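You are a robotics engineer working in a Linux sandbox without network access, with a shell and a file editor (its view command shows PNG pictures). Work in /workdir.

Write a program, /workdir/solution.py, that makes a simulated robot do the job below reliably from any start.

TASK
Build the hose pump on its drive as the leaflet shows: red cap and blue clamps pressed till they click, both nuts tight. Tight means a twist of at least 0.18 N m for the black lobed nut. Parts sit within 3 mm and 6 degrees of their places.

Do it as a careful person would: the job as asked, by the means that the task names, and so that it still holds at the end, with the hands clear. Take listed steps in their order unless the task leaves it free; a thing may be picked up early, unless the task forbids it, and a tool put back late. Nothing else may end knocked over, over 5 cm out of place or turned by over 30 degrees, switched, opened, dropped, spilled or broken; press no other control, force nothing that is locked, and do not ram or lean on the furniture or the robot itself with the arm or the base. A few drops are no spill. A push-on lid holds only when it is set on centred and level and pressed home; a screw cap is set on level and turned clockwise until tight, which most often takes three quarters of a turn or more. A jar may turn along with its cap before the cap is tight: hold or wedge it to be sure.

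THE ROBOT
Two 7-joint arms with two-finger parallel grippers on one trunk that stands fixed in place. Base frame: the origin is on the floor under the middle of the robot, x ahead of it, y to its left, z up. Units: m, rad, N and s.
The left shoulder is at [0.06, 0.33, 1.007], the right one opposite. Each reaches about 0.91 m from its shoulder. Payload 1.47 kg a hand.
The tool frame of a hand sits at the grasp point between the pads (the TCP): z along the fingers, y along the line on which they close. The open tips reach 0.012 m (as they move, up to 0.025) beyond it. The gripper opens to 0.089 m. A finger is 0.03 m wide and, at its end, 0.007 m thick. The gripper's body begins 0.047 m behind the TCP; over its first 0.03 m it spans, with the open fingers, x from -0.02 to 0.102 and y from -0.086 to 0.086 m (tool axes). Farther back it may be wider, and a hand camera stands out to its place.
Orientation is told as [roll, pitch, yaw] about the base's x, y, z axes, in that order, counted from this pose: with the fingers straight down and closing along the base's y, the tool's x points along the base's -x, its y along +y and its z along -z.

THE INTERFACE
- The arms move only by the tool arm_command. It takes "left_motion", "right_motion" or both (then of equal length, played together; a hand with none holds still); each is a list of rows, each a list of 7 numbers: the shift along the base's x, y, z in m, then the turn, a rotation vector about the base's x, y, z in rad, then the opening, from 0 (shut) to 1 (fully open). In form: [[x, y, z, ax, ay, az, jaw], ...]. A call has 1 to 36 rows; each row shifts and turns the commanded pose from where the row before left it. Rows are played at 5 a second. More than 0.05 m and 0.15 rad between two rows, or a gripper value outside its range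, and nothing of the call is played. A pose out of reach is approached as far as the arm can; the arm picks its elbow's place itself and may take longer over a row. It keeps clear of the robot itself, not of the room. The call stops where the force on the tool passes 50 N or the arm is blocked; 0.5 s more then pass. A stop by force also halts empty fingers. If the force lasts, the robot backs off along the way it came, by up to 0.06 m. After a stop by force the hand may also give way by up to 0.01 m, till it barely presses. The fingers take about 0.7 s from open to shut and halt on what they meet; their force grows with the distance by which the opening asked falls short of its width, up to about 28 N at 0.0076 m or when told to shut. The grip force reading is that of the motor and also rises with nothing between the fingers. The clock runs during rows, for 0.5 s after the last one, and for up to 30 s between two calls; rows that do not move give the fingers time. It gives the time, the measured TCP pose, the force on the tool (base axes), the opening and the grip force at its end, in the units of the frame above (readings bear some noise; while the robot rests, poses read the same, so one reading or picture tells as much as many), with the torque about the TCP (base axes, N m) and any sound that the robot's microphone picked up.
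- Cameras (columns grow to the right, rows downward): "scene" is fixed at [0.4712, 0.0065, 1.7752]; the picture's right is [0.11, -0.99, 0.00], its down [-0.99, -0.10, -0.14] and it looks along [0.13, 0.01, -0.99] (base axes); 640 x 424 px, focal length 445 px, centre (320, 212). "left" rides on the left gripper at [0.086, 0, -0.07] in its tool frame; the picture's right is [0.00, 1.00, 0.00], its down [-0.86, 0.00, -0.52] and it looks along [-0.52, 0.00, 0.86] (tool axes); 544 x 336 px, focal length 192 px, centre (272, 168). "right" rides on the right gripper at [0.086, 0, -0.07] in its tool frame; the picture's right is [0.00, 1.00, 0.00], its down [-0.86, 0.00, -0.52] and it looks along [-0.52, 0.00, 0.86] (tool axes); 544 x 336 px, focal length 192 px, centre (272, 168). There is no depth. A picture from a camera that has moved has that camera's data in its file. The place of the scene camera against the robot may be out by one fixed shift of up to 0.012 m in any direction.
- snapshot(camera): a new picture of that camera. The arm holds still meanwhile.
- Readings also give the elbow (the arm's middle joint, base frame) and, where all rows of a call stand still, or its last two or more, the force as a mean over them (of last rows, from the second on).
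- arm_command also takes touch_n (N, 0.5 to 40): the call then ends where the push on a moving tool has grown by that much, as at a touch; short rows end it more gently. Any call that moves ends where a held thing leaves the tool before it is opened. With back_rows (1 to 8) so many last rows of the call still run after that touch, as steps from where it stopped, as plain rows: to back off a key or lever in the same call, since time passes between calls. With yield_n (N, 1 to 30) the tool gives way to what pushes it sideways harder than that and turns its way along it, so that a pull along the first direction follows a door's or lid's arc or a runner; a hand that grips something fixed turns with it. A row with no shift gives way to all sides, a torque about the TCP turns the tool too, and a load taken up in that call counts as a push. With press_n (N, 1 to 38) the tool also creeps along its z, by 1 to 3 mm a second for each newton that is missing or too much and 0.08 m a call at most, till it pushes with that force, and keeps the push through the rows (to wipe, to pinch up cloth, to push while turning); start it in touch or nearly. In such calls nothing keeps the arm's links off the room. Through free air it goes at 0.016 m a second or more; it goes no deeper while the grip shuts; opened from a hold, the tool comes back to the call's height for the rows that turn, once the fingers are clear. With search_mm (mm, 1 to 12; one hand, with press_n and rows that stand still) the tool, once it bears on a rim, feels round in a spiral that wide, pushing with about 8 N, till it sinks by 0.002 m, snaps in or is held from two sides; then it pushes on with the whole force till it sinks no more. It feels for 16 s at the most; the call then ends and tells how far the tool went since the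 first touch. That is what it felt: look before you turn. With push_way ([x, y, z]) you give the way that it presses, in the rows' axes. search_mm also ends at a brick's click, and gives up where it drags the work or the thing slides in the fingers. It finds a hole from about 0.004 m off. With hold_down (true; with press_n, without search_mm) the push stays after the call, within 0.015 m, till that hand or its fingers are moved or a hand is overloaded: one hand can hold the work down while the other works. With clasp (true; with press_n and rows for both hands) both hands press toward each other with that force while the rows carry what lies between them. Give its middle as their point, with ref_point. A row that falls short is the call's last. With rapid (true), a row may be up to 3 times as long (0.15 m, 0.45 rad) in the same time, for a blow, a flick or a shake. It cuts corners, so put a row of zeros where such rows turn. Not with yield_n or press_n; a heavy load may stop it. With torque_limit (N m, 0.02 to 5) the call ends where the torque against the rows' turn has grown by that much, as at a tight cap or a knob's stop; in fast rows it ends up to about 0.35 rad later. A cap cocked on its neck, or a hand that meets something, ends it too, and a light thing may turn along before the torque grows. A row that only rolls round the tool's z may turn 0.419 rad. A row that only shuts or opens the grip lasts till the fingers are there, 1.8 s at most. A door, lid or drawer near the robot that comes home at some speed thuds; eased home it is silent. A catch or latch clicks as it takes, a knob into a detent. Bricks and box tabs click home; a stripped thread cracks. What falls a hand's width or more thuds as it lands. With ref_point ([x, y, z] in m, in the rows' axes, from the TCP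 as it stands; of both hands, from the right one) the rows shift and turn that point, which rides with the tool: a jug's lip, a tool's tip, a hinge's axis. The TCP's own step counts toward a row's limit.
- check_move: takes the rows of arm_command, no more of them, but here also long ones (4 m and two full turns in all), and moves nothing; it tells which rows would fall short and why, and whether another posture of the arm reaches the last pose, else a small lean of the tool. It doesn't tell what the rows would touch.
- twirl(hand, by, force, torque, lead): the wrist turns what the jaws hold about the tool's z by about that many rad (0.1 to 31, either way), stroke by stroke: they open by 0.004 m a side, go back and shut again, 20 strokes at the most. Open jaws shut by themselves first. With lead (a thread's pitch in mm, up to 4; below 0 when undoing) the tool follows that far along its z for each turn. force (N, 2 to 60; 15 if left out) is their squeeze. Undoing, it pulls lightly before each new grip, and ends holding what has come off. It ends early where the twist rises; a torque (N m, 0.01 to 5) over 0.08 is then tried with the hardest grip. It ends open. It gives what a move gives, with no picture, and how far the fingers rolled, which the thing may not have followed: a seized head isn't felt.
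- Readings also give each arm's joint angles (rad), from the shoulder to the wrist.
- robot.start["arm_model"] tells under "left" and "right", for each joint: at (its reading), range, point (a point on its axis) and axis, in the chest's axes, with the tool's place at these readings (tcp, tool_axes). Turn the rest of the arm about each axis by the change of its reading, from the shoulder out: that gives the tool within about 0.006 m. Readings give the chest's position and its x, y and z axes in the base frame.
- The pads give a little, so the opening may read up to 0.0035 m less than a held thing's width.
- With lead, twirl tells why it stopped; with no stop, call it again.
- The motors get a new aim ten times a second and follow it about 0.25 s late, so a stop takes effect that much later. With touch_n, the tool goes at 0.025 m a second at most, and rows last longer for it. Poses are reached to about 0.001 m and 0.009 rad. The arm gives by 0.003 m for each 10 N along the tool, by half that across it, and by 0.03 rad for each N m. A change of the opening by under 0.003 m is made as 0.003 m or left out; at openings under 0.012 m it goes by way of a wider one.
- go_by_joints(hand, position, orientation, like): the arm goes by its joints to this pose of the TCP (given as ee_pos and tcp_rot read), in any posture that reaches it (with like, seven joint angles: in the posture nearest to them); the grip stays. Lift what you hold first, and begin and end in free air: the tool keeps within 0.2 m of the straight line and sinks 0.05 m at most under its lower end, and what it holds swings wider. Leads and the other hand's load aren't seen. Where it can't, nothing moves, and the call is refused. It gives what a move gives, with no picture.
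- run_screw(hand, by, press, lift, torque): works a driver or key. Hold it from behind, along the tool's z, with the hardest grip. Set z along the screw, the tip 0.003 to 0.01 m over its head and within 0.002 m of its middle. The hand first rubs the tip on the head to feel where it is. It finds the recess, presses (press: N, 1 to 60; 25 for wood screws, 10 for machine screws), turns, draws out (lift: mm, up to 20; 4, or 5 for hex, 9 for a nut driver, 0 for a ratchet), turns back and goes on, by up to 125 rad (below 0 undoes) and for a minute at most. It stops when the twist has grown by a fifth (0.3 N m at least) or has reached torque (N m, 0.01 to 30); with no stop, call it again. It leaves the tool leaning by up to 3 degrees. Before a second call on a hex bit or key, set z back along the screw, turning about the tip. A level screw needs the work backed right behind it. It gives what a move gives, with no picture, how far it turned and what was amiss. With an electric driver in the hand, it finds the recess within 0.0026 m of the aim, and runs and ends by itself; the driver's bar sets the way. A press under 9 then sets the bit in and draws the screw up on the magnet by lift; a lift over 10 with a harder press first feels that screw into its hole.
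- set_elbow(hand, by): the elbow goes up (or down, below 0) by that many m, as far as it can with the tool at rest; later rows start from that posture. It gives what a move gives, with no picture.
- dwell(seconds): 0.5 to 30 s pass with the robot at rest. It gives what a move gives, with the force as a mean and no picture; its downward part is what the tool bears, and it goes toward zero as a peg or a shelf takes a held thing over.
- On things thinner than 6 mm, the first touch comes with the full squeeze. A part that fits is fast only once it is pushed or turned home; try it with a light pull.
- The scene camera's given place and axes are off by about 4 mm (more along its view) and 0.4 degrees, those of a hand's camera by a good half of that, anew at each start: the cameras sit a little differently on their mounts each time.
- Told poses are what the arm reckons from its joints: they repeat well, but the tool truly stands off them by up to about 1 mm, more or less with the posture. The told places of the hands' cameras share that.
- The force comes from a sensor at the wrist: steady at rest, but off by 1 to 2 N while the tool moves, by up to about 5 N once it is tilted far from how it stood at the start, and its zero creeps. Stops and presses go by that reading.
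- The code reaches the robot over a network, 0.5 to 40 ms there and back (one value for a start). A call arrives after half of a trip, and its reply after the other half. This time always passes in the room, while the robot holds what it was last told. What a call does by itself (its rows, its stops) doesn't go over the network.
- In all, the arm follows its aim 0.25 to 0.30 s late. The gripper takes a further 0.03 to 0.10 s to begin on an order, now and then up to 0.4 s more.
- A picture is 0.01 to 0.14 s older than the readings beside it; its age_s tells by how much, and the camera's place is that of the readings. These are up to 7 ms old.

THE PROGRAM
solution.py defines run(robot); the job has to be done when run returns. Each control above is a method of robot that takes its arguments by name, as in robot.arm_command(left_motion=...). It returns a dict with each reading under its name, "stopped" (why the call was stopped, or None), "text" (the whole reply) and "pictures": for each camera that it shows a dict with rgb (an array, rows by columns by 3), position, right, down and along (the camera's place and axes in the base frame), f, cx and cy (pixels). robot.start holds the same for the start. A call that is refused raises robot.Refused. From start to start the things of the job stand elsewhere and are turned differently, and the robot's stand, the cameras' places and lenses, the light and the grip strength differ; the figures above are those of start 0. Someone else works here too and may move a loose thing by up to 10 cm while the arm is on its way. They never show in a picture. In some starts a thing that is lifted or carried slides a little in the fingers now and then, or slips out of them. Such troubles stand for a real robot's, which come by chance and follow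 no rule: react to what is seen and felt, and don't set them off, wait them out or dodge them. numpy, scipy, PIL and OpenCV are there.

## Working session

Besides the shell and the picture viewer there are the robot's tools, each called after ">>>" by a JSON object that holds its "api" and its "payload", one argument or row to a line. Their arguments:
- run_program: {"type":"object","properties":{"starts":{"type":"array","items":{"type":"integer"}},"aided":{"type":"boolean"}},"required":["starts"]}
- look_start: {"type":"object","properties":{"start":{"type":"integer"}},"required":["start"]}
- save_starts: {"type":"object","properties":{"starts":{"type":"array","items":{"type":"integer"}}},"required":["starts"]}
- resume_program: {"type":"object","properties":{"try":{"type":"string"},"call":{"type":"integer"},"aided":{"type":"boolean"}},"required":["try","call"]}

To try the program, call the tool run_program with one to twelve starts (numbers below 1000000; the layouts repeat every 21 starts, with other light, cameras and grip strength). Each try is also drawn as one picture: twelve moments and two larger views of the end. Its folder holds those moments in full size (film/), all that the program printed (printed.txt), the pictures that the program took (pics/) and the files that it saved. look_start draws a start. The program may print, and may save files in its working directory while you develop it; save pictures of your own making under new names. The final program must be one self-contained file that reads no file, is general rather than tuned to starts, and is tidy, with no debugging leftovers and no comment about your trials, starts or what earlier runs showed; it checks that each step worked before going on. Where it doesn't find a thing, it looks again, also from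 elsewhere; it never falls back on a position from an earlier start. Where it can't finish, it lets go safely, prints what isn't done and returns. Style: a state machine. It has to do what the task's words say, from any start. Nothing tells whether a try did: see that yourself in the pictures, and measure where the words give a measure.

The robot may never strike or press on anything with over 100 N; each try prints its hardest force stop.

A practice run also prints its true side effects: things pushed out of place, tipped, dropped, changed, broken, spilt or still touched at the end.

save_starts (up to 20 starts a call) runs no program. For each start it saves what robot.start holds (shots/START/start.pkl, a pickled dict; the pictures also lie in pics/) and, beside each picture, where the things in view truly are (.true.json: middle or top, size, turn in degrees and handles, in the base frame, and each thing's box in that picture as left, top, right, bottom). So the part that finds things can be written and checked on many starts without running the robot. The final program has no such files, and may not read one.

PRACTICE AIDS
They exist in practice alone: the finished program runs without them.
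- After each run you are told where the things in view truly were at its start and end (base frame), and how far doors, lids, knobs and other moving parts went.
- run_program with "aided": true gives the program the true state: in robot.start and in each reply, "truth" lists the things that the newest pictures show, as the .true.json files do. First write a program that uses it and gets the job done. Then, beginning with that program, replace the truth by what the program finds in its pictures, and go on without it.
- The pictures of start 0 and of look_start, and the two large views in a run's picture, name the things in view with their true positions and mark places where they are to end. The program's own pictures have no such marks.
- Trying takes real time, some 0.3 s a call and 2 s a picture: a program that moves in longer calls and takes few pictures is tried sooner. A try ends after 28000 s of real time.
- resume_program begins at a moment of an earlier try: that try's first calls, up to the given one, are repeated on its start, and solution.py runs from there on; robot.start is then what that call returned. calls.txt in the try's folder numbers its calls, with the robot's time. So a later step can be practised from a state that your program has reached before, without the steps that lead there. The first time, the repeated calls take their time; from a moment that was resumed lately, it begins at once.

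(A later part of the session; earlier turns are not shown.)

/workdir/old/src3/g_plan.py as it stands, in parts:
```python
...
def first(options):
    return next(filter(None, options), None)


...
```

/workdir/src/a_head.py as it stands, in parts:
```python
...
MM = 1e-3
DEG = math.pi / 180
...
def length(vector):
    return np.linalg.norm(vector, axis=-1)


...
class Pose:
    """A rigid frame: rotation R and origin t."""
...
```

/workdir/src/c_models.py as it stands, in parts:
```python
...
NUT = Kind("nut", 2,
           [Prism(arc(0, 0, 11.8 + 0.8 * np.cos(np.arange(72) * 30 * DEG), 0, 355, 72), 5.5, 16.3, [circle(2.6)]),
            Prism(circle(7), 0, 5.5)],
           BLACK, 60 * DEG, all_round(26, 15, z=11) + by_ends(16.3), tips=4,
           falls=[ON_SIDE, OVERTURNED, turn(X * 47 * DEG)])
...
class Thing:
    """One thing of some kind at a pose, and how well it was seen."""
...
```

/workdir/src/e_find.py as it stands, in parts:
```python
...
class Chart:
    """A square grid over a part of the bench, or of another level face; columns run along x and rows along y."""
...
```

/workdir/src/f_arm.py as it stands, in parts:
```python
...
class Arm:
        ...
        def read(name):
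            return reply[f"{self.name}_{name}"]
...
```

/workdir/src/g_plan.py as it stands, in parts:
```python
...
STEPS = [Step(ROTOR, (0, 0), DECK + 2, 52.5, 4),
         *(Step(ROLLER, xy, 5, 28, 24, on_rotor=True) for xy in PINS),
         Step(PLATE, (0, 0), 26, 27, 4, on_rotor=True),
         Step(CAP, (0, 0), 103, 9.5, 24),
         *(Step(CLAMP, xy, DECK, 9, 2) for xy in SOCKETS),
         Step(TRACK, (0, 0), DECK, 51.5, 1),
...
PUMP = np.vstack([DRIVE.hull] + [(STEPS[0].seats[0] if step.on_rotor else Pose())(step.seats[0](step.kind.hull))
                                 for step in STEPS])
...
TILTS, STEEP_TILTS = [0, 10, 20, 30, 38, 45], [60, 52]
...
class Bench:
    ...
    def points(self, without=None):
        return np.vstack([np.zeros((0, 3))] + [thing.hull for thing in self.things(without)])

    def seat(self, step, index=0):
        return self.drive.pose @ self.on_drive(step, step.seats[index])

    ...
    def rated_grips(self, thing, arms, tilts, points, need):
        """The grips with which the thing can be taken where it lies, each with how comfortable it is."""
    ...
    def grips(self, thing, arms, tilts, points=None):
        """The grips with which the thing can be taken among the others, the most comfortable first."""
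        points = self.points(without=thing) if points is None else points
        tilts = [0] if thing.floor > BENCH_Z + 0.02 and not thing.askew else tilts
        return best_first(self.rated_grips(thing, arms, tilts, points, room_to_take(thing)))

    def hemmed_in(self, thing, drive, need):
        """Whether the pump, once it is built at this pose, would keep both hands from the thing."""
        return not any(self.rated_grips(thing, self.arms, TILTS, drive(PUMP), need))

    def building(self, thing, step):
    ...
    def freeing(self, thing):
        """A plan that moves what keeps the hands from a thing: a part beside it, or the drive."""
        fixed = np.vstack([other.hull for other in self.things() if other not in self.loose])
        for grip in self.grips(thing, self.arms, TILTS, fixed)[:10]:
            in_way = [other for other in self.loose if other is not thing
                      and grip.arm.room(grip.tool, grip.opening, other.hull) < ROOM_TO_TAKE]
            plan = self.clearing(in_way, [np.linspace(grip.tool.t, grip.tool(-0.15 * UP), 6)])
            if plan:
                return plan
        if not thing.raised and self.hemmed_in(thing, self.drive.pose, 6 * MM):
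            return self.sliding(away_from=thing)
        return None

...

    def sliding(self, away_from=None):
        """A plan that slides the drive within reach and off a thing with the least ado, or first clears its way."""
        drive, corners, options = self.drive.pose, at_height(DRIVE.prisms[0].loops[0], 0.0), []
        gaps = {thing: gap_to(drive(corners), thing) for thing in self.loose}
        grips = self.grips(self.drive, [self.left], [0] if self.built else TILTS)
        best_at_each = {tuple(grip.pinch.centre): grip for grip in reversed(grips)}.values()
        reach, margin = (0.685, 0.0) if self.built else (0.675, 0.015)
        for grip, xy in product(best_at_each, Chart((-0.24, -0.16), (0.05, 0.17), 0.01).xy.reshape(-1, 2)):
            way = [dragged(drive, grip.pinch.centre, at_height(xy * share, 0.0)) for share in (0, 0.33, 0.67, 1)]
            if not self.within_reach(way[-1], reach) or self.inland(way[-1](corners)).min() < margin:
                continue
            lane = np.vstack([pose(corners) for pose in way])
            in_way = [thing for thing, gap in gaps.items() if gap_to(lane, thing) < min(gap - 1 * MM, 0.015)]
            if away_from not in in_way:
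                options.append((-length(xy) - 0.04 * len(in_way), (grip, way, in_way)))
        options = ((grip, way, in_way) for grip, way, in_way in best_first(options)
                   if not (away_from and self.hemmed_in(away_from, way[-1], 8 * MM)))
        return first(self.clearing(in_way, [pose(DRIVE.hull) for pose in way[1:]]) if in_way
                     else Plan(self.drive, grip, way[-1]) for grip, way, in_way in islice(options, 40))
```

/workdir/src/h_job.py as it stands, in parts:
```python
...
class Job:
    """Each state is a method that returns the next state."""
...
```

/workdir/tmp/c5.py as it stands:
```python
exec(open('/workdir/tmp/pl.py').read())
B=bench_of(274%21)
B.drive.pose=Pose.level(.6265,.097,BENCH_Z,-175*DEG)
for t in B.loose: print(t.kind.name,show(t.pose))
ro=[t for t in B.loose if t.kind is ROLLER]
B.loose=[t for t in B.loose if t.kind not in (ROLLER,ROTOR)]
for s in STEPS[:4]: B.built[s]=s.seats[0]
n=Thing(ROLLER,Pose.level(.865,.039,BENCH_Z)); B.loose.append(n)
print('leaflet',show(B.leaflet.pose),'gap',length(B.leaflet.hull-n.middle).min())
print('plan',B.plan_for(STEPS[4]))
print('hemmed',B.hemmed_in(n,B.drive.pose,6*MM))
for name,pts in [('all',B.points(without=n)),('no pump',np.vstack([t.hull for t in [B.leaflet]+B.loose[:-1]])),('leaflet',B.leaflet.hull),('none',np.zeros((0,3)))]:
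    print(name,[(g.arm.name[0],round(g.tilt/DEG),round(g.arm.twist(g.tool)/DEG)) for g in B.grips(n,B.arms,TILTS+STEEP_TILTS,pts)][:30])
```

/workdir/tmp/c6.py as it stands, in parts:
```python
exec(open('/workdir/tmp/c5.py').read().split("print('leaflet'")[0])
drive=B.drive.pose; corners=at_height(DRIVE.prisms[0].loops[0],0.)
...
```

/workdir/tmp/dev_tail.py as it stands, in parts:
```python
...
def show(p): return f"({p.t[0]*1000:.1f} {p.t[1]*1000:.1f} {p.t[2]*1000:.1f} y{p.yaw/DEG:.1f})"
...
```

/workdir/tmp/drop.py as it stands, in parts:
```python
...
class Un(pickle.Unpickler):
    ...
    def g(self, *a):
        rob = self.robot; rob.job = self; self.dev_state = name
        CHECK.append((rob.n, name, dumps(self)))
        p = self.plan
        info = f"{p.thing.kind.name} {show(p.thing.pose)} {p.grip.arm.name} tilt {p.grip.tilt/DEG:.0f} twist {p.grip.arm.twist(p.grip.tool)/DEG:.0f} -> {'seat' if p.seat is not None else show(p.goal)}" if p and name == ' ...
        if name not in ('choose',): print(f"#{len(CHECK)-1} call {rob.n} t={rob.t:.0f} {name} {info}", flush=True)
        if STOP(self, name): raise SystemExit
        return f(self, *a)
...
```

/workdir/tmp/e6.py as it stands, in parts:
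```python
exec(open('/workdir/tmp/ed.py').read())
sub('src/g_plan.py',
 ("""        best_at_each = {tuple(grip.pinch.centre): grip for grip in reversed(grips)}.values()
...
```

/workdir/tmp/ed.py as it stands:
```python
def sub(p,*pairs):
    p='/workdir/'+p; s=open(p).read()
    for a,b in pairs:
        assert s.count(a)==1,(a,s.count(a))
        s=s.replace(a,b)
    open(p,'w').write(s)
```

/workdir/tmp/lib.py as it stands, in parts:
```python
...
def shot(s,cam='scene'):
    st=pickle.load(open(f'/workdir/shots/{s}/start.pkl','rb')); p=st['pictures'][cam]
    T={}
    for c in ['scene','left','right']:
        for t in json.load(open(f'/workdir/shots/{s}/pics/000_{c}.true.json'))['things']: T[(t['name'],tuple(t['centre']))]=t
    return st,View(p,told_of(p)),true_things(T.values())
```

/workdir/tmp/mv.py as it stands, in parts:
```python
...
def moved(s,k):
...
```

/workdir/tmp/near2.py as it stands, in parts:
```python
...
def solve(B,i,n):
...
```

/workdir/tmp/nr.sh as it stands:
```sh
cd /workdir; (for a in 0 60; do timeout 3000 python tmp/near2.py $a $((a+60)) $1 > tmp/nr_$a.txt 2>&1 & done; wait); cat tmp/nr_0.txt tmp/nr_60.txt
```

View /workdir/tmp/v.png

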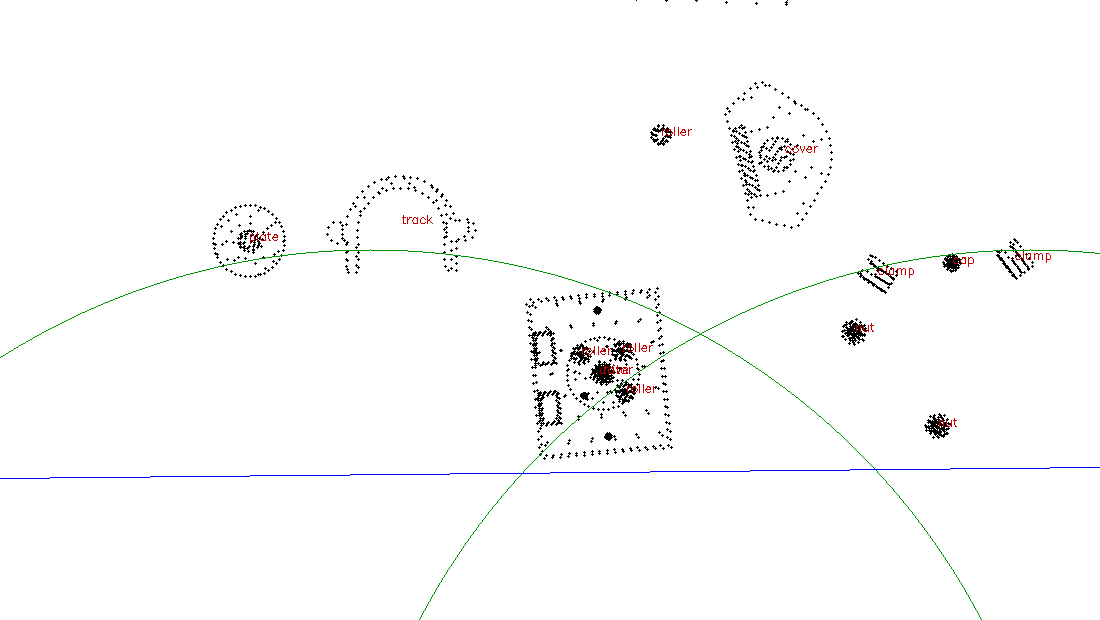

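```bash
cd /workdir && cp -r src old/src15 && cat > tmp/c7.py <<'EOF'
exec(open('/workdir/tmp/mv.py').read().split('\nif __name__')[0])
for a in "3:255 4:364 6:206 7:255 8:199 8:223 8:298 8:350 8:368 8:370 8:373 13:215 13:387 14:203 18:339".split():
    B,i,n=moved(*map(int,a.split(':')))
    f=lambda pts:[(g.arm.name[0],round(g.tilt/DEG)) for g in B.grips(n,B.arms,TILTS+STEEP_TILTS,pts)][:6]
    print(a,n.kind.name,[round(length((n.middle-a.shoulder)[:2])*1000) for a in B.arms],'free',f(np.zeros((0,3))),'leaflet',f(B.leaflet.hull),'all',f(B.points(without=n)))
EOF
python tmp/c7.py
```

```text
3:255 rotor [865, 934] free [] leaflet [] all []
4:364 nut [998, 870] free [] leaflet [] all []
6:206 clamp [861, 878] free [] leaflet [] all []
7:255 roller [867, 873] free [('l', 60)] leaflet [('l', 60)] all []
8:199 clamp [834, 916] free [('l', 38)] leaflet [] all []
8:223 clamp [865, 925] free [] leaflet [] all []
8:298 clamp [850, 927] free [('l', 45)] leaflet [] all []
8:350 clamp [840, 926] free [('l', 38)] leaflet [] all []
8:368 clamp [855, 905] free [('l', 45)] leaflet [] all []
8:370 clamp [858, 901] free [] leaflet [] all []
8:373 clamp [868, 904] free [] leaflet [] all []
13:215 cover [947, 871] free [] leaflet [] all []
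13:387 cover [980, 873] free [] leaflet [] all []
14:203 cover [872, 913] free [('l', 60)] leaflet [('l', 60)] all []
18:339 cap [871, 903] free [] leaflet [] all []
```

```bash
cd /workdir && python - <<'EOF'
exec(open('tmp/ed.py').read())
sub('src/g_plan.py',
("""    def seat(self, step, index=0):
""","""    def leaflet_points(self):
        return self.leaflet.hull if self.leaflet else np.zeros((0, 3))

    def seat(self, step, index=0):
"""),
("""    def hemmed_in(self, thing, drive, need):
        \"\"\"Whether the pump, once it is built at this pose, would keep both hands from the thing.\"\"\"
        return not any(self.rated_grips(thing, self.arms, TILTS, drive(PUMP), need))
""","""    def hemmed_in(self, thing, drive, need, tilts=TILTS):
        \"\"\"Whether the leaflet and the pump, once it is built at this pose, would keep both hands from the thing.\"\"\"
        return not any(self.rated_grips(thing, self.arms, tilts, np.vstack([self.leaflet_points(), drive(PUMP)]), need))
"""),
("""        for grip in self.grips(thing, self.arms, TILTS, fixed)[:10]:
""","""        tilts = first(tilts for tilts in (TILTS, STEEP_TILTS)
                      if self.grips(thing, self.arms, tilts, self.leaflet_points()))
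        if tilts is None:
            return None
        for grip in self.grips(thing, self.arms, tilts, fixed)[:10]:
"""),
("""        if not thing.raised and self.hemmed_in(thing, self.drive.pose, 6 * MM):
            return self.sliding(away_from=thing)
""","""        if not thing.raised and self.hemmed_in(thing, self.drive.pose, 6 * MM, tilts):
            return self.sliding(thing, tilts)
"""),
("    def sliding(self, away_from=None):","    def sliding(self, away_from=None, tilts=TILTS):"),
("Chart((-0.24, -0.16), (0.05, 0.17), 0.01)","Chart((-0.24, -0.26), (0.05, 0.27), 0.01)"),
("self.hemmed_in(away_from, way[-1], 8 * MM)))","self.hemmed_in(away_from, way[-1], 8 * MM, tilts)))"),
)
EOF
cat > tmp/c8.py <<'EOF'
exec(open('/workdir/tmp/mv.py').read().split('\nif __name__')[0])
exec(open('/workdir/tmp/c5.py').read().split("print('leaflet'")[0].split('\n',1)[1].replace("for t in B.loose: print(t.kind.name,show(t.pose))",""))
t0=time.time(); print(solve(B,4,Thing(NUT,Pose())),time.time()-t0, show(B.drive.pose))
EOF
(python tmp/c8.py > tmp/o1.txt 2>&1 & python tmp/mv.py 0 0 0 3:255 4:364 6:206 7:255 8:199 8:223 8:298 8:350 8:368 8:370 8:373 13:215 13:387 14:203 18:339 > tmp/o2.txt 2>&1; wait); cat tmp/o1.txt tmp/o2.txt
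```

```text
(True, ['tral0', 'D222', 'D182', 'D143', 'D104', 'D61', 'roll60', 'capr0', 'clar0', 'clal52', 'clar0', 'clal52', 'covr38', 'nutr0', 'nutr0']) 65.40659785270691 (681.5 228.2 740.0 y-142.9)
3:255 False rotor step 0 [892.  94.] far [865, 934] 0s
4:364 False nut step 0 [ 917. -182.] far [998, 870] 2s D32 roll20 rolr0 capr30 clal52 clal52 covr20
6:206 False clamp step 8 [864.  22.] far [861, 878] 0s
7:255 True roller step 3 [865.   9.] far [867, 873] 55s rolr0 plal0 D210 D170 D130 D91 D50 roll60
8:199 False clamp step 3 [864. 108.] far [834, 916] 1s rolr38 rolr0 capr30 clal52
8:223 False clamp step 0 [888.  81.] far [865, 925] 3s D36 rolr38 rolr0 capr30 clal52
8:298 False clamp step 4 [879. 104.] far [850, 927] 1s capr30 clal52
8:350 False clamp step 8 [872. 115.] far [840, 926] 0s
8:368 False clamp step 6 [874.  67.] far [855, 905] 0s clal52
8:370 False clamp step 3 [873.  57.] far [858, 901] 1s rolr38 rolr0 capr30 clal52
8:373 False clamp step 8 [881.  49.] far [868, 904] 0s
13:215 False cover step 10 [ 901. -105.] far [947, 871] 0s
13:387 False cover step 10 [ 914. -151.] far [980, 873] 0s
14:203 True cover step 8 [887.  56.] far [872, 913] 6s tral30 D60 D20 covl60
18:339 False cap step 3 [882.  43.] far [871, 903] 0s rolr0
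bad 13 of 15
```

```bash
cd /workdir && (timeout 570 python tmp/mc.py j 0 42 > tmp/o1.txt 2>&1 & timeout 570 python tmp/mc.py r 0 30 > tmp/o2.txt 2>&1; wait); cat tmp/o1.txt tmp/o2.txt
```

```text
j bad 0 of 42
r 13 13 0 0.0 rotor:FAIL roller:FAIL roller:FAIL roller:FAIL roller:FAIL plate:FAIL cap:FAIL clamp:FAIL clamp:FAIL track:FAIL cover:FAIL nut:FAIL nut:FAIL
r bad 1 of 30
```

```bash
cd /workdir && bash tmp/nr.sh
```

```text
13 False nut gap 7 lean 90 far 702 [93. 14. 11.] 1s
50 False nut gap 10 lean 47 far 726 [101.  -7.  11.] 0s
bad 2 of 60
bad 0 of 60
```

```bash
cd /workdir && python tmp/build.py --final && python tmp/tidy.py; cp solution.py tmp/final_057.py; diff tmp/final_056.py solution.py
```

```text
2021 lines
1253a1254,1256
>     def leaflet_points(self):
>         return self.leaflet.hull if self.leaflet else np.zeros((0, 3))
> 
1396,1398c1399,1401
<     def hemmed_in(self, thing, drive, need):
<         """Whether the pump, once it is built at this pose, would keep both hands from the thing."""
<         return not any(self.rated_grips(thing, self.arms, TILTS, drive(PUMP), need))
---
>     def hemmed_in(self, thing, drive, need, tilts=TILTS):
>         """Whether the leaflet and the pump, once it is built at this pose, would keep both hands from the thing."""
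>         return not any(self.rated_grips(thing, self.arms, tilts, np.vstack([self.leaflet_points(), drive(PUMP)]), need))
1489c1492,1496
<         for grip in self.grips(thing, self.arms, TILTS, fixed)[:10]:
---
>         tilts = first(tilts for tilts in (TILTS, STEEP_TILTS)
>                       if self.grips(thing, self.arms, tilts, self.leaflet_points()))
>         if tilts is None:
>             return None
>         for grip in self.grips(thing, self.arms, tilts, fixed)[:10]:
1495,1496c1502,1503
<         if not thing.raised and self.hemmed_in(thing, self.drive.pose, 6 * MM):
<             return self.sliding(away_from=thing)
---
>         if not thing.raised and self.hemmed_in(thing, self.drive.pose, 6 * MM, tilts):
>             return self.sliding(thing, tilts)
1509c1516
<     def sliding(self, away_from=None):
---
>     def sliding(self, away_from=None, tilts=TILTS):
1516c1523
<         for grip, xy in product(best_at_each, Chart((-0.24, -0.16), (0.05, 0.17), 0.01).xy.reshape(-1, 2)):
---
>         for grip, xy in product(best_at_each, Chart((-0.24, -0.26), (0.05, 0.27), 0.01).xy.reshape(-1, 2)):
1525c1532
<                    if not (away_from and self.hemmed_in(away_from, way[-1], 8 * MM)))
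---
>                    if not (away_from and self.hemmed_in(away_from, way[-1], 8 * MM, tilts)))
```

>>> {"api": "run_program", "payload": {
  "starts": [274]
}}

```text
start 274: the program ran to its end; ended at 1699 s after 673 calls; force stops 0; side effects: none; picture: runs/057_start274/film.png
truly, at the start (base frame, m): pump drive middle [0.658, 0.078, 0.796], turned -175.0 degrees; cream pump track middle [0.776, 0.299, 0.758], turned -89.0 degrees; black pump rotor middle [0.67, 0.261, 0.756], turned -1.0 degrees; orange roller middle [0.669, -0.055, 0.75], turned -55.0 degrees; orange roller middle [0.581, -0.311, 0.75], turned -151.0 degrees; orange roller middle [0.775, -0.199, 0.75], turned -82.0 degrees; orange roller middle [0.775, 0.068, 0.75], turned -148.0 degrees; silver rotor plate middle [0.759, 0.451, 0.749], turned -142.0 degrees; clear pump cover middle [0.847, -0.084, 0.754], turned -166.0 degrees; blue tube clamp middle [0.741, -0.315, 0.746], turned 127.0 degrees; black lobed nut middle [0.574, -0.238, 0.748], turned -21.0 degrees; blue tube clamp middle [0.726, -0.178, 0.746], turned 146.0 degrees; black lobed nut middle [0.668, -0.154, 0.748], turned 169.0 degrees; red rotor cap middle [0.737, -0.252, 0.747], turned 132.0 degrees
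truly, at the end (base frame, m): pump drive middle [0.627, 0.102, 0.796], turned -175.0 degrees; cream pump track middle [0.628, 0.09, 0.816], turned -175.0 degrees; clear pump cover middle [0.628, 0.091, 0.848], turned -175.0 degrees; blue tube clamp middle [0.653, 0.156, 0.815], turned 5.0 degrees; black lobed nut middle [0.565, 0.093, 0.848], turned -50.0 degrees; blue tube clamp middle [0.593, 0.152, 0.815], turned -175.0 degrees; black lobed nut middle [0.69, 0.103, 0.848], turned 124.0 degrees
Setback: the part slipped out of the fingers.
Setback: the part slipped out of the fingers.
Setback: the part slipped out of the fingers.
```

```bash
cd /workdir && cat tmp/dev_tail.py; cat tmp/x1.py | head -40; wc -l runs/056_start274/calls.txt; awk '{print}' runs/056_start274/calls.txt | cut -c1-90 | grep -n -i "scene\|joints" | head -40
```

```text
# ================================================================ development tail
import re, pickle, io, base64, sys, time, traceback, zlib
np.set_printoptions(precision=2, suppress=True, linewidth=200)
G = globals()
KINDS = {k.name: k for k in (DRIVE, LEAFLET, BENCH) + PARTS}
class Rob:
    def __init__(s, robot, n=0):
        s.r, s.n, s.start, s.Refused, s.t, s.truth, s.job = robot, n, robot.start, robot.Refused, 0, robot.start.get('truth'), None
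    def __getattr__(s, name):
        f = getattr(s.r, name)
        def call(**kw):
            s.n += 1
            r = f(**kw)
            s.t = r.get('time', s.t)
            if r.get('truth'): s.truth = r['truth']
            opts = {k: v for k, v in kw.items() if not k.endswith('_motion')}
            hand = 'right' if 'right_motion' in kw or kw.get('hand') == 'right' else 'left'
            if name == 'snapshot':
                for c, p in r['pictures'].items(): p['call'] = s.n
            extra = [l for l in r['text'].split('\n') if l and not any(l.startswith(k) for k in ('left_', 'right_', 'time', 'chest', 'left joints', 'right joints'))]
            if name != 'snapshot' and (VERBOSE or opts or r['stopped']):
                rows = kw.get(hand + '_motion')
                print(f"   [{s.n}] {s.t:.0f}s {hand[0]} {name if rows is None else len(rows)} {opts if name!='go_by_joints' else ''} p={np.array(r[hand+'_ee_pos'])*1000} F={np.array(r[hand+'_contact_force'])} Tz={r[hand+'_ft_torque'][2]:.2f} w={r[hand+'_width']*1000:.1f}", re.sub(r'stopped in row (\d+) \(\w+ hand\): the force on the tool changed.*', r'TOUCH \1', ' | '.join(extra))[:420])
            return r
        return call
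class Pk(pickle.Pickler):
    def persistent_id(s, o):
        if isinstance(o, Kind): return ('kind', o.name)
        if isinstance(o, Step): return ('step', STEPS.index(o))
        if isinstance(o, Rob): return ('robot',)
        if isinstance(o, Prism): return ('prism', [l / MM for l in o.loops], o.z0 / MM, o.z1 / MM)
        if isinstance(o, type) and G.get(o.__name__) is o and o.__module__ == Pose.__module__: return ('class', o.__name__)
    def reducer_override(s, o):
        if isinstance(o, View):
            return (dict, ([('is_view', 1), ('call', o.picture.get('call')), ('cam', {k: v for k, v in o.picture.items() if k != 'rgb'}), ('told', o.told), ('mount', o.mount), ('screens', o.screens)],))
        return NotImplemented
class Un(pickle.Unpickler):
    def persistent_load(s, p):
        if p[0] == 'prism': return Prism(p[1][0], p[2], p[3], [h[::-1] for h in p[1][1:]])
        return {'kind': lambda: KINDS[p[1]], 'step': lambda: STEPS[p[1]], 'robot': lambda: s.robot, 'class': lambda: G[p[1]]}[p[0]]()
def dumps(o):
    b = io.BytesIO(); Pk(b).dump(o); return b.getvalue()
def loads(b, robot=None):
    u = Un(io.BytesIO(b)); u.robot = robot; return u.load()
def show(p): return f"({p.t[0]*1000:.1f} {p.t[1]*1000:.1f} {p.t[2]*1000:.1f} y{p.yaw/DEG:.1f})"
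def delta(a, b): return f"[{(b.t-a.t)*1000} {a.turn_to(b)/DEG}]"
RECORD = []
_look = Arm.look
def look(self):
    v = _look(self); job = self.robot.job
    RECORD.append(dumps(dict(view=v, arm=self.name, tool=self.pose, width=self.width, load=self.load and (self.load.kind, self.load.held), state=job.dev_state, step=job.step, things=job.bench.things(), thing=job.plan and job.plan.thing)))
    return v
Arm.look = look
STATES = [n for n in STATE_NAMES]
def wrap_state(name):
    f = getattr(Job, name)
    def g(self, *a):
        rob = self.robot; rob.job = self; self.dev_state = name
        CHECK.append((rob.n, name, dumps(self)))
        p = self.plan
        info = f"{p.thing.kind.name} {show(p.thing.pose)} {p.grip.arm.name} tilt {p.grip.tilt/DEG:.0f} twist {p.grip.arm.twist(p.grip.tool)/DEG:.0f} -> {'seat' if p.seat is not None else show(p.goal)}" if p and name == 'approach' else ''
        if name not in ('choose',): print(f"#{len(CHECK)-1} call {rob.n} t={rob.t:.0f} {name} {info}", flush=True)
        if STOP(self, name): raise SystemExit
        return f(self, *a)
    g.__name__ = name
    setattr(Job, name, g)
CHECK = []
for _n in STATES: wrap_state(_n)
EXTRA
def run(robot):
    rob = Rob(robot, RESUME_CALL); t0 = time.time(); out = sys.stdout; sys.stdout = open('log.txt', 'w')
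    try:
        if RESUME:
            job = loads(zlib.decompress(base64.b64decode(RESUME)), rob); job.left.note(robot.start) if 'left_ee_pos' in robot.start else None
            rob.job = job
            job.run(getattr(job, RESUME_STATE))
        else:
            job = Job(rob); job.run(job.survey)
    except SystemExit:
        pass
    except Exception:
        traceback.print_exc(file=sys.stdout)
    sys.stdout.close(); sys.stdout = out; text = open('log.txt').read().split('\n')
    print(' / '.join(l[9:60] for l in text if (l.startswith(('Setback', 'Not done')) and 'let go' not in l) or 'Error' in l)[:300])
    print('calls', rob.n, 'sim', rob.t, 'real', round(time.time() - t0))
    pickle.dump(CHECK, open('check.pkl', 'wb')); pickle.dump(RECORD, open('record.pkl', 'wb'))
TK={'pump drive':DRIVE,'cream pump track':TRACK,'black pump rotor':ROTOR,'orange roller':ROLLER,'silver rotor plate':PLATE,'clear pump cover':COVER,'red rotor cap':CAP,'blue tube clamp':CLAMP,'black lobed nut':NUT}
def true_of(rob,thing):
    c=[t for t in (rob.truth or []) if TK.get(t['name']) is thing.kind]
    h=thing.hull; m=(h.min(0)+h.max(0))/2
    if not c: return None,None
    t=min(c,key=lambda t:length(np.array(t['centre'])-m)); return np.array(t['centre'])-m,t
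def tstr(rob,thing,R=np.eye(3)):
    d,t=true_of(rob,thing)
    return '' if d is None else f"TRUE{np.round(d@R*1000,1)} tilt {t['tilt']}"
_ld=Job.locate_drive
def ld(self,views):
    b=self.bench; p=b.drive.pose; _ld(self,views); d=b.drive
    if length(p.t-d.pose.t)>1*MM or d.score<0.6: print('      drive',show(d.pose),f'{d.score:.2f} moved',delta(p,d.pose),tstr(self.robot,d))
Job.locate_drive=ld
_rf=Job.refine
def rf(self,arm,views,thing):
    c=arm.calibrated; p=thing.pose; r=_rf(self,arm,views,thing)
    if thing.kind is not DRIVE: print('      refine',show(thing.pose),f'{thing.score:.2f}',tstr(self.robot,thing))
    if arm.calibrated and not c: print('      mount',delta(Pose(),arm.mount))
    return r
Job.refine=rf
_ch=Job.check_hold
def ch(self,view):
    g=self.plan.grip; h=g.held; c=g.kind.middle
    before=tstr(self.robot,g.in_hand(g.arm.pose),g.arm.pose.R)
    _ch(self,view); m=length(g.held(g.kind.hull)-h(g.kind.hull)).max()
    print('      hold','SLID' if m>2*MM else '',(g.held(c)-h(c))*1000,h.turn_to(g.held)/DEG,before)
Job.check_hold=ch
_ss=Job.seen_seated; _max=max
def max(*a,**k):
    global LAST
    m=_max(*a,**k)
    if isinstance(m,Thing): LAST=m.pose,m.score
    return m
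def ss(self):
    r=_ss(self); pose,support=LAST
    print('      seated',r,delta(self.seat,pose),f'{support:.2f} height {self.height()*1000:.1f}',tstr(self.robot,Thing(self.step.kind,self.seat)))
    return r
Job.seen_seated=ss
_tr=Arm.travel
224 runs/056_start274/calls.txt
1:1 3.5 s go_by_joints
2:2 7.4 s go_by_joints
53:53 116.6 s go_by_joints
71:71 151.4 s go_by_joints
111:111 229.8 s go_by_joints
192:192 443.3 s go_by_joints
208:208 519.4 s go_by_joints
224:224 594.9 s go_by_joints
```

View /workdir/runs/057_start274/film.png

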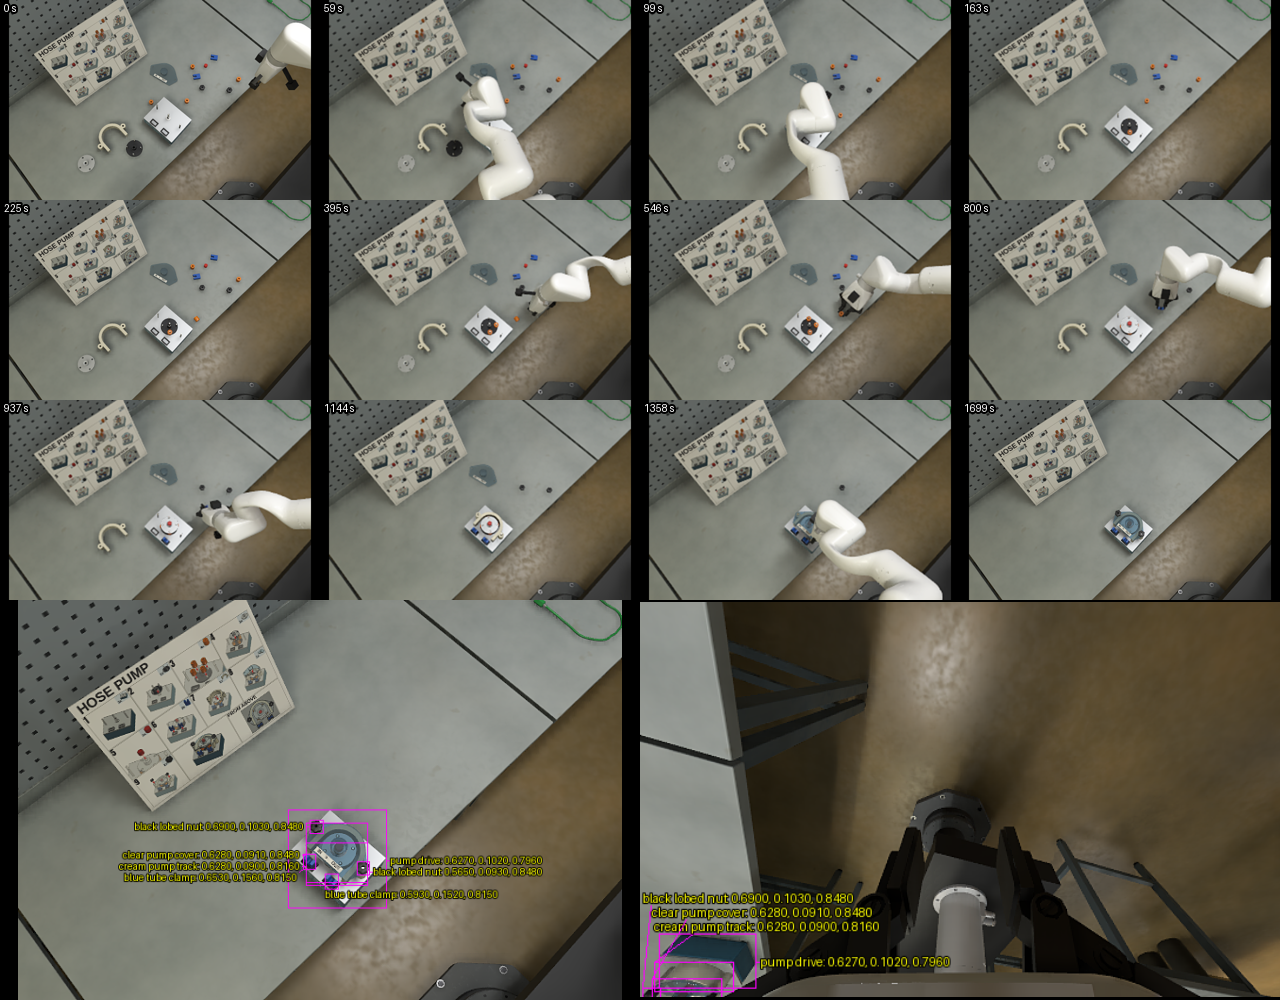

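```bash
cd /workdir && sed -n 30,58p runs/056_start274/calls.txt | tr '\n' ';'; python - <<'EOF'
exec(open('/workdir/tmp/rec.py').read())
st,v,T=shot(274%21)
print([st['arm_model'][n]['point'][0] for n in ('left','right')], st['chest position'])
pts={n:{'point':[list(map(float,st['arm_model'][n]['point'][0]))]} for n in ('left','right')}
open('/workdir/tmp/x10.py','w').write(f'''
_init=Job.__init__
def init(self,robot):
    robot.start=dict(robot.start); robot.start.setdefault('arm_model',{pts!r})
    _init(self,robot); self.bench.built[STEPS[0]]=STEPS[0].seats[0]
Job.__init__=init
''')
EOF
python tmp/build.py --extra tmp/x10.py
```

```text
30 75.2 s snapshot;31 77.2 s arm_command;32 77.2 s snapshot;33 79.2 s arm_command;34 82.0 s arm_command;35 83.2 s arm_command;36 83.2 s snapshot;37 87.9 s arm_command;38 87.9 s snapshot;39 89.8 s arm_command;40 89.9 s snapshot;41 91.3 s arm_command;42 92.0 s arm_command;43 93.2 s arm_command;44 93.2 s snapshot;45 94.7 s arm_command;46 94.7 s snapshot;47 96.1 s arm_command;48 102.7 s arm_command;49 104.3 s arm_command;50 104.3 s snapshot;51 109.4 s arm_command;52 115.2 s arm_command;53 116.6 s go_by_joints;54 123.6 s arm_command;55 123.6 s snapshot;56 126.3 s arm_command;57 126.4 s snapshot;58 128.3 s arm_command;[[0.06, 0.33, 0.0], [0.06, -0.33, 0.0]] [0.0001, -0.0001, 1.0071]
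2120 lines
```

View /workdir/runs/056_start274/film/04_117s.png

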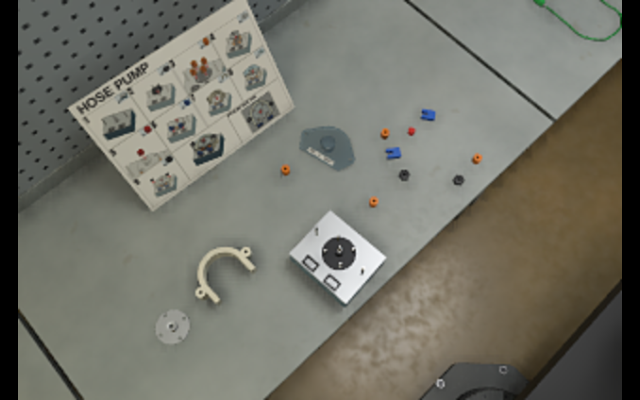

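>>> {"api": "resume_program", "payload": {
  "try": "056_start274",
  "call": 53
}}

```text
start 274: the program ran to its end; ended at 1674 s after 633 calls; force stops 0; side effects: none; picture: runs/058_start274/film.png
truly, at the start (base frame, m): pump drive middle [0.658, 0.078, 0.796], turned -175.0 degrees; cream pump track middle [0.776, 0.299, 0.758], turned -89.0 degrees; black pump rotor middle [0.67, 0.261, 0.756], turned -1.0 degrees; orange roller middle [0.669, -0.055, 0.75], turned -55.0 degrees; orange roller middle [0.581, -0.311, 0.75], turned -151.0 degrees; orange roller middle [0.775, -0.199, 0.75], turned -82.0 degrees; orange roller middle [0.775, 0.068, 0.75], turned -148.0 degrees; silver rotor plate middle [0.759, 0.451, 0.749], turned -142.0 degrees; clear pump cover middle [0.847, -0.084, 0.754], turned -166.0 degrees; blue tube clamp middle [0.741, -0.315, 0.746], turned 127.0 degrees; black lobed nut middle [0.574, -0.238, 0.748], turned -21.0 degrees; blue tube clamp middle [0.726, -0.178, 0.746], turned 146.0 degrees; black lobed nut middle [0.668, -0.154, 0.748], turned 169.0 degrees; red rotor cap middle [0.737, -0.252, 0.747], turned 132.0 degrees
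truly, at the end (base frame, m): pump drive middle [0.714, 0.25, 0.796], turned -97.0 degrees; cream pump track middle [0.726, 0.248, 0.816], turned -97.0 degrees; clear pump cover middle [0.725, 0.249, 0.848], turned -97.0 degrees; blue tube clamp middle [0.666, 0.285, 0.815], turned 83.0 degrees; black lobed nut middle [0.711, 0.187, 0.848], turned 12.0 degrees; blue tube clamp middle [0.659, 0.226, 0.815], turned -96.0 degrees; black lobed nut middle [0.725, 0.312, 0.848], turned 159.0 degrees

calls 633 sim 1674.1 real 2196
```

```bash
cd /workdir && cp tmp/final_057.py solution.py && grep -E "approach|drag|Setback|Not done|survey" runs/058_start274/log.txt | cut -c1-170
```

```text
#0 call 0 t=0 survey 
#6 call 7 t=132 approach roller (669.7 -55.9 740.0 y-0.4) right tilt 0 twist 5 -> (620.0 -50.0 740.0 y0.0)
#10 call 25 t=174 approach roller (620.0 -49.8 740.0 y0.0) left tilt 0 twist 4 -> seat
#16 call 50 t=220 approach roller (582.1 -312.4 740.0 y0.0) right tilt 0 twist -2 -> (580.0 -100.0 740.0 y30.0)
#20 call 66 t=253 approach roller (580.4 -99.4 740.0 y30.0) left tilt 0 twist -5 -> seat
#26 call 91 t=298 approach roller (776.5 -200.1 740.0 y2.0) right tilt 10 twist 7 -> (600.0 -80.0 740.0 y15.0)
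#30 call 108 t=335 approach roller (600.4 -79.7 740.0 y15.0) left tilt 0 twist 7 -> seat
#36 call 132 t=382 approach track (769.0 299.7 740.0 y-88.5) left tilt 0 twist -0 -> (643.5 586.3 740.0 y-60.0)
#40 call 146 t=413 approach drive (626.5 97.1 740.0 y-174.5) left tilt 0 twist 25 -> (704.3 265.1 740.0 y-113.4)
#42 call 153 t=431 drag 
#45 call 160 t=443 approach drive (638.2 121.8 740.0 y-156.7) left tilt 0 twist 39 -> (701.3 268.7 740.0 y-113.3)
#47 call 167 t=460 drag 
#50 call 174 t=471 approach drive (649.7 146.9 740.0 y-140.3) left tilt 0 twist -38 -> (694.4 268.7 740.0 y-112.3)
#52 call 181 t=489 drag 
#55 call 188 t=503 approach drive (666.7 170.7 740.0 y-127.7) left tilt 0 twist -28 -> (707.6 263.9 740.0 y-116.0)
#57 call 195 t=521 drag 
#60 call 202 t=534 approach drive (692.7 198.3 740.0 y-114.7) left tilt 0 twist -18 -> (703.0 264.6 740.0 y-104.7)
#62 call 209 t=550 drag 
#65 call 216 t=563 approach drive (710.1 232.2 740.0 y-100.5) left tilt 0 twist 4 -> (717.2 252.7 740.0 y-97.9)
#67 call 223 t=576 drag 
#70 call 230 t=589 approach roller (866.8 38.8 740.0 y3.4) left tilt 52 twist 23 -> (690.0 80.0 740.0 y30.0)
#74 call 246 t=617 approach roller (690.2 79.9 740.0 y30.0) left tilt 0 twist 7 -> seat
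#80 call 270 t=659 approach plate (759.6 453.2 740.0 y38.5) left tilt 0 twist -16 -> seat
#86 call 295 t=702 approach cap (738.4 -252.3 740.0 y-0.2) right tilt 0 twist -7 -> (580.0 -100.0 740.3 y30.0)
#90 call 311 t=734 approach cap (579.9 -99.8 740.3 y30.0) left tilt 0 twist -5 -> seat
#97 call 343 t=794 approach clamp (727.0 -178.5 740.0 y-33.5) right tilt 0 twist 44 -> (610.0 -60.0 739.8 y-30.0)
#101 call 359 t=826 approach clamp (610.3 -59.7 739.8 y-30.0) left tilt 52 twist -86 -> (607.0 -65.2 758.5 y150.0)
#105 call 380 t=876 approach clamp (607.7 -65.5 756.3 y150.0) left tilt 0 twist 5 -> seat
#112 call 409 t=930 approach clamp (742.3 -316.1 740.0 y-53.0) right tilt 0 twist 36 -> (590.0 -90.0 739.8 y-30.0)
#116 call 425 t=962 approach clamp (589.7 -89.8 739.8 y-30.0) left tilt 52 twist -83 -> (587.0 -95.2 758.5 y150.0)
#120 call 445 t=1008 approach clamp (587.1 -95.6 756.3 y150.0) left tilt 0 twist 8 -> seat
#127 call 476 t=1067 approach track (643.8 585.8 740.0 y-60.0) left tilt 0 twist 2 -> seat
#133 call 499 t=1108 approach cover (846.8 -77.7 740.0 y-166.7) right tilt 38 twist -5 -> (660.0 27.6 740.0 y-180.0)
#137 call 518 t=1148 approach cover (660.6 27.7 740.0 y-180.0) left tilt 0 twist -3 -> seat
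#143 call 543 t=1194 approach nut (573.7 -238.8 740.0 y38.3) right tilt 0 twist -2 -> (590.2 -89.7 740.0 y60.0)
#147 call 559 t=1226 approach nut (590.3 -89.2 740.0 y60.0) left tilt 0 twist -7 -> seat
#155 call 587 t=1430 approach nut (668.3 -153.6 740.0 y48.6) right tilt 0 twist 2 -> (600.2 -79.7 740.0 y60.0)
#159 call 603 t=1461 approach nut (600.6 -80.1 740.0 y60.0) left tilt 0 twist 7 -> seat
```

View /workdir/runs/058_start274/film.png

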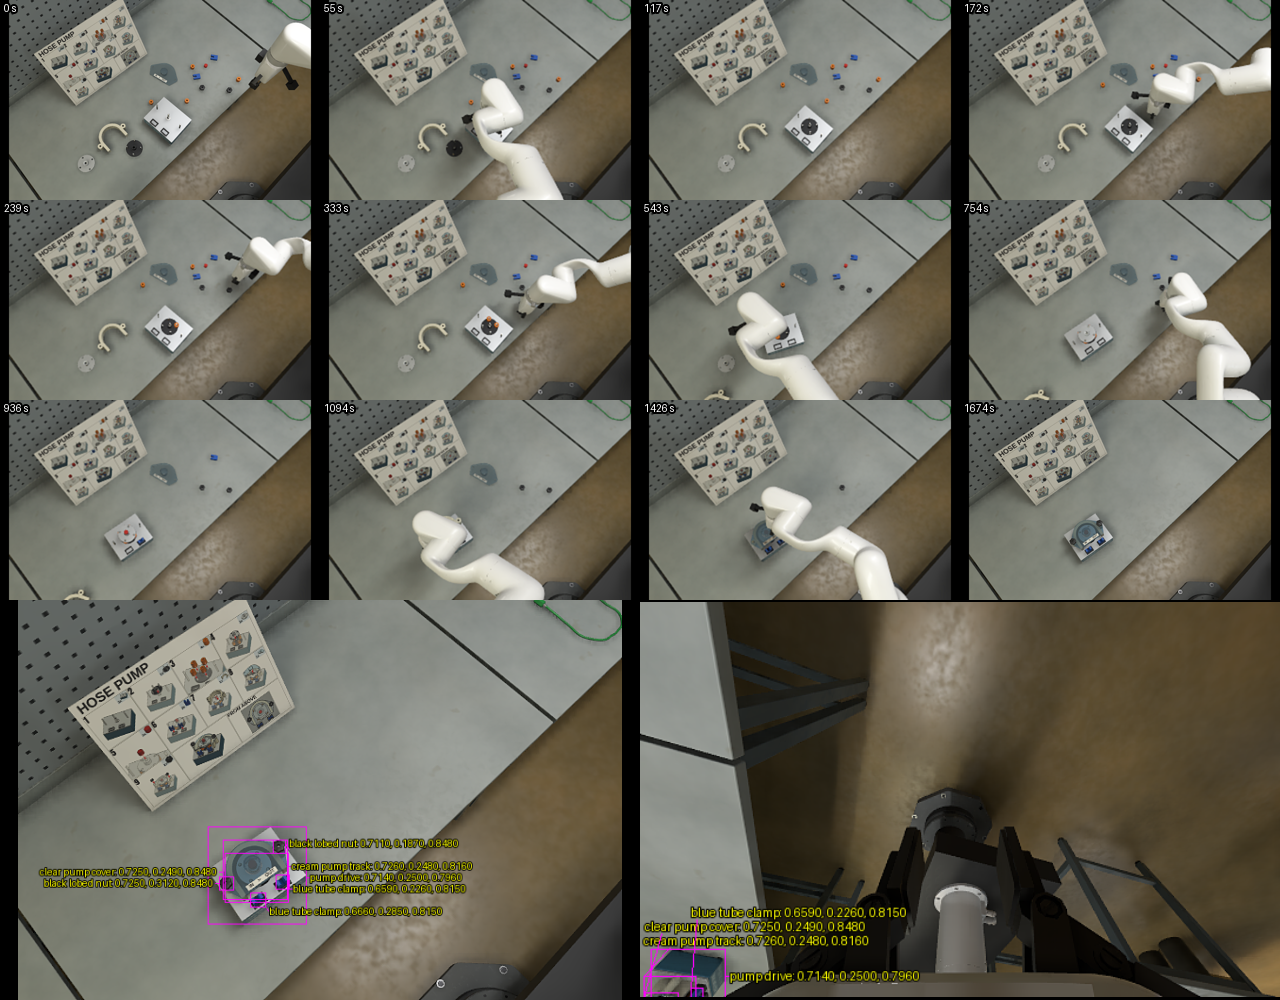

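```bash
cd /workdir && python tmp/build.py --final && cmp solution.py tmp/final_057.py && echo final_in_place && python tmp/tidy.py
```

```text
2021 lines
final_in_place
```

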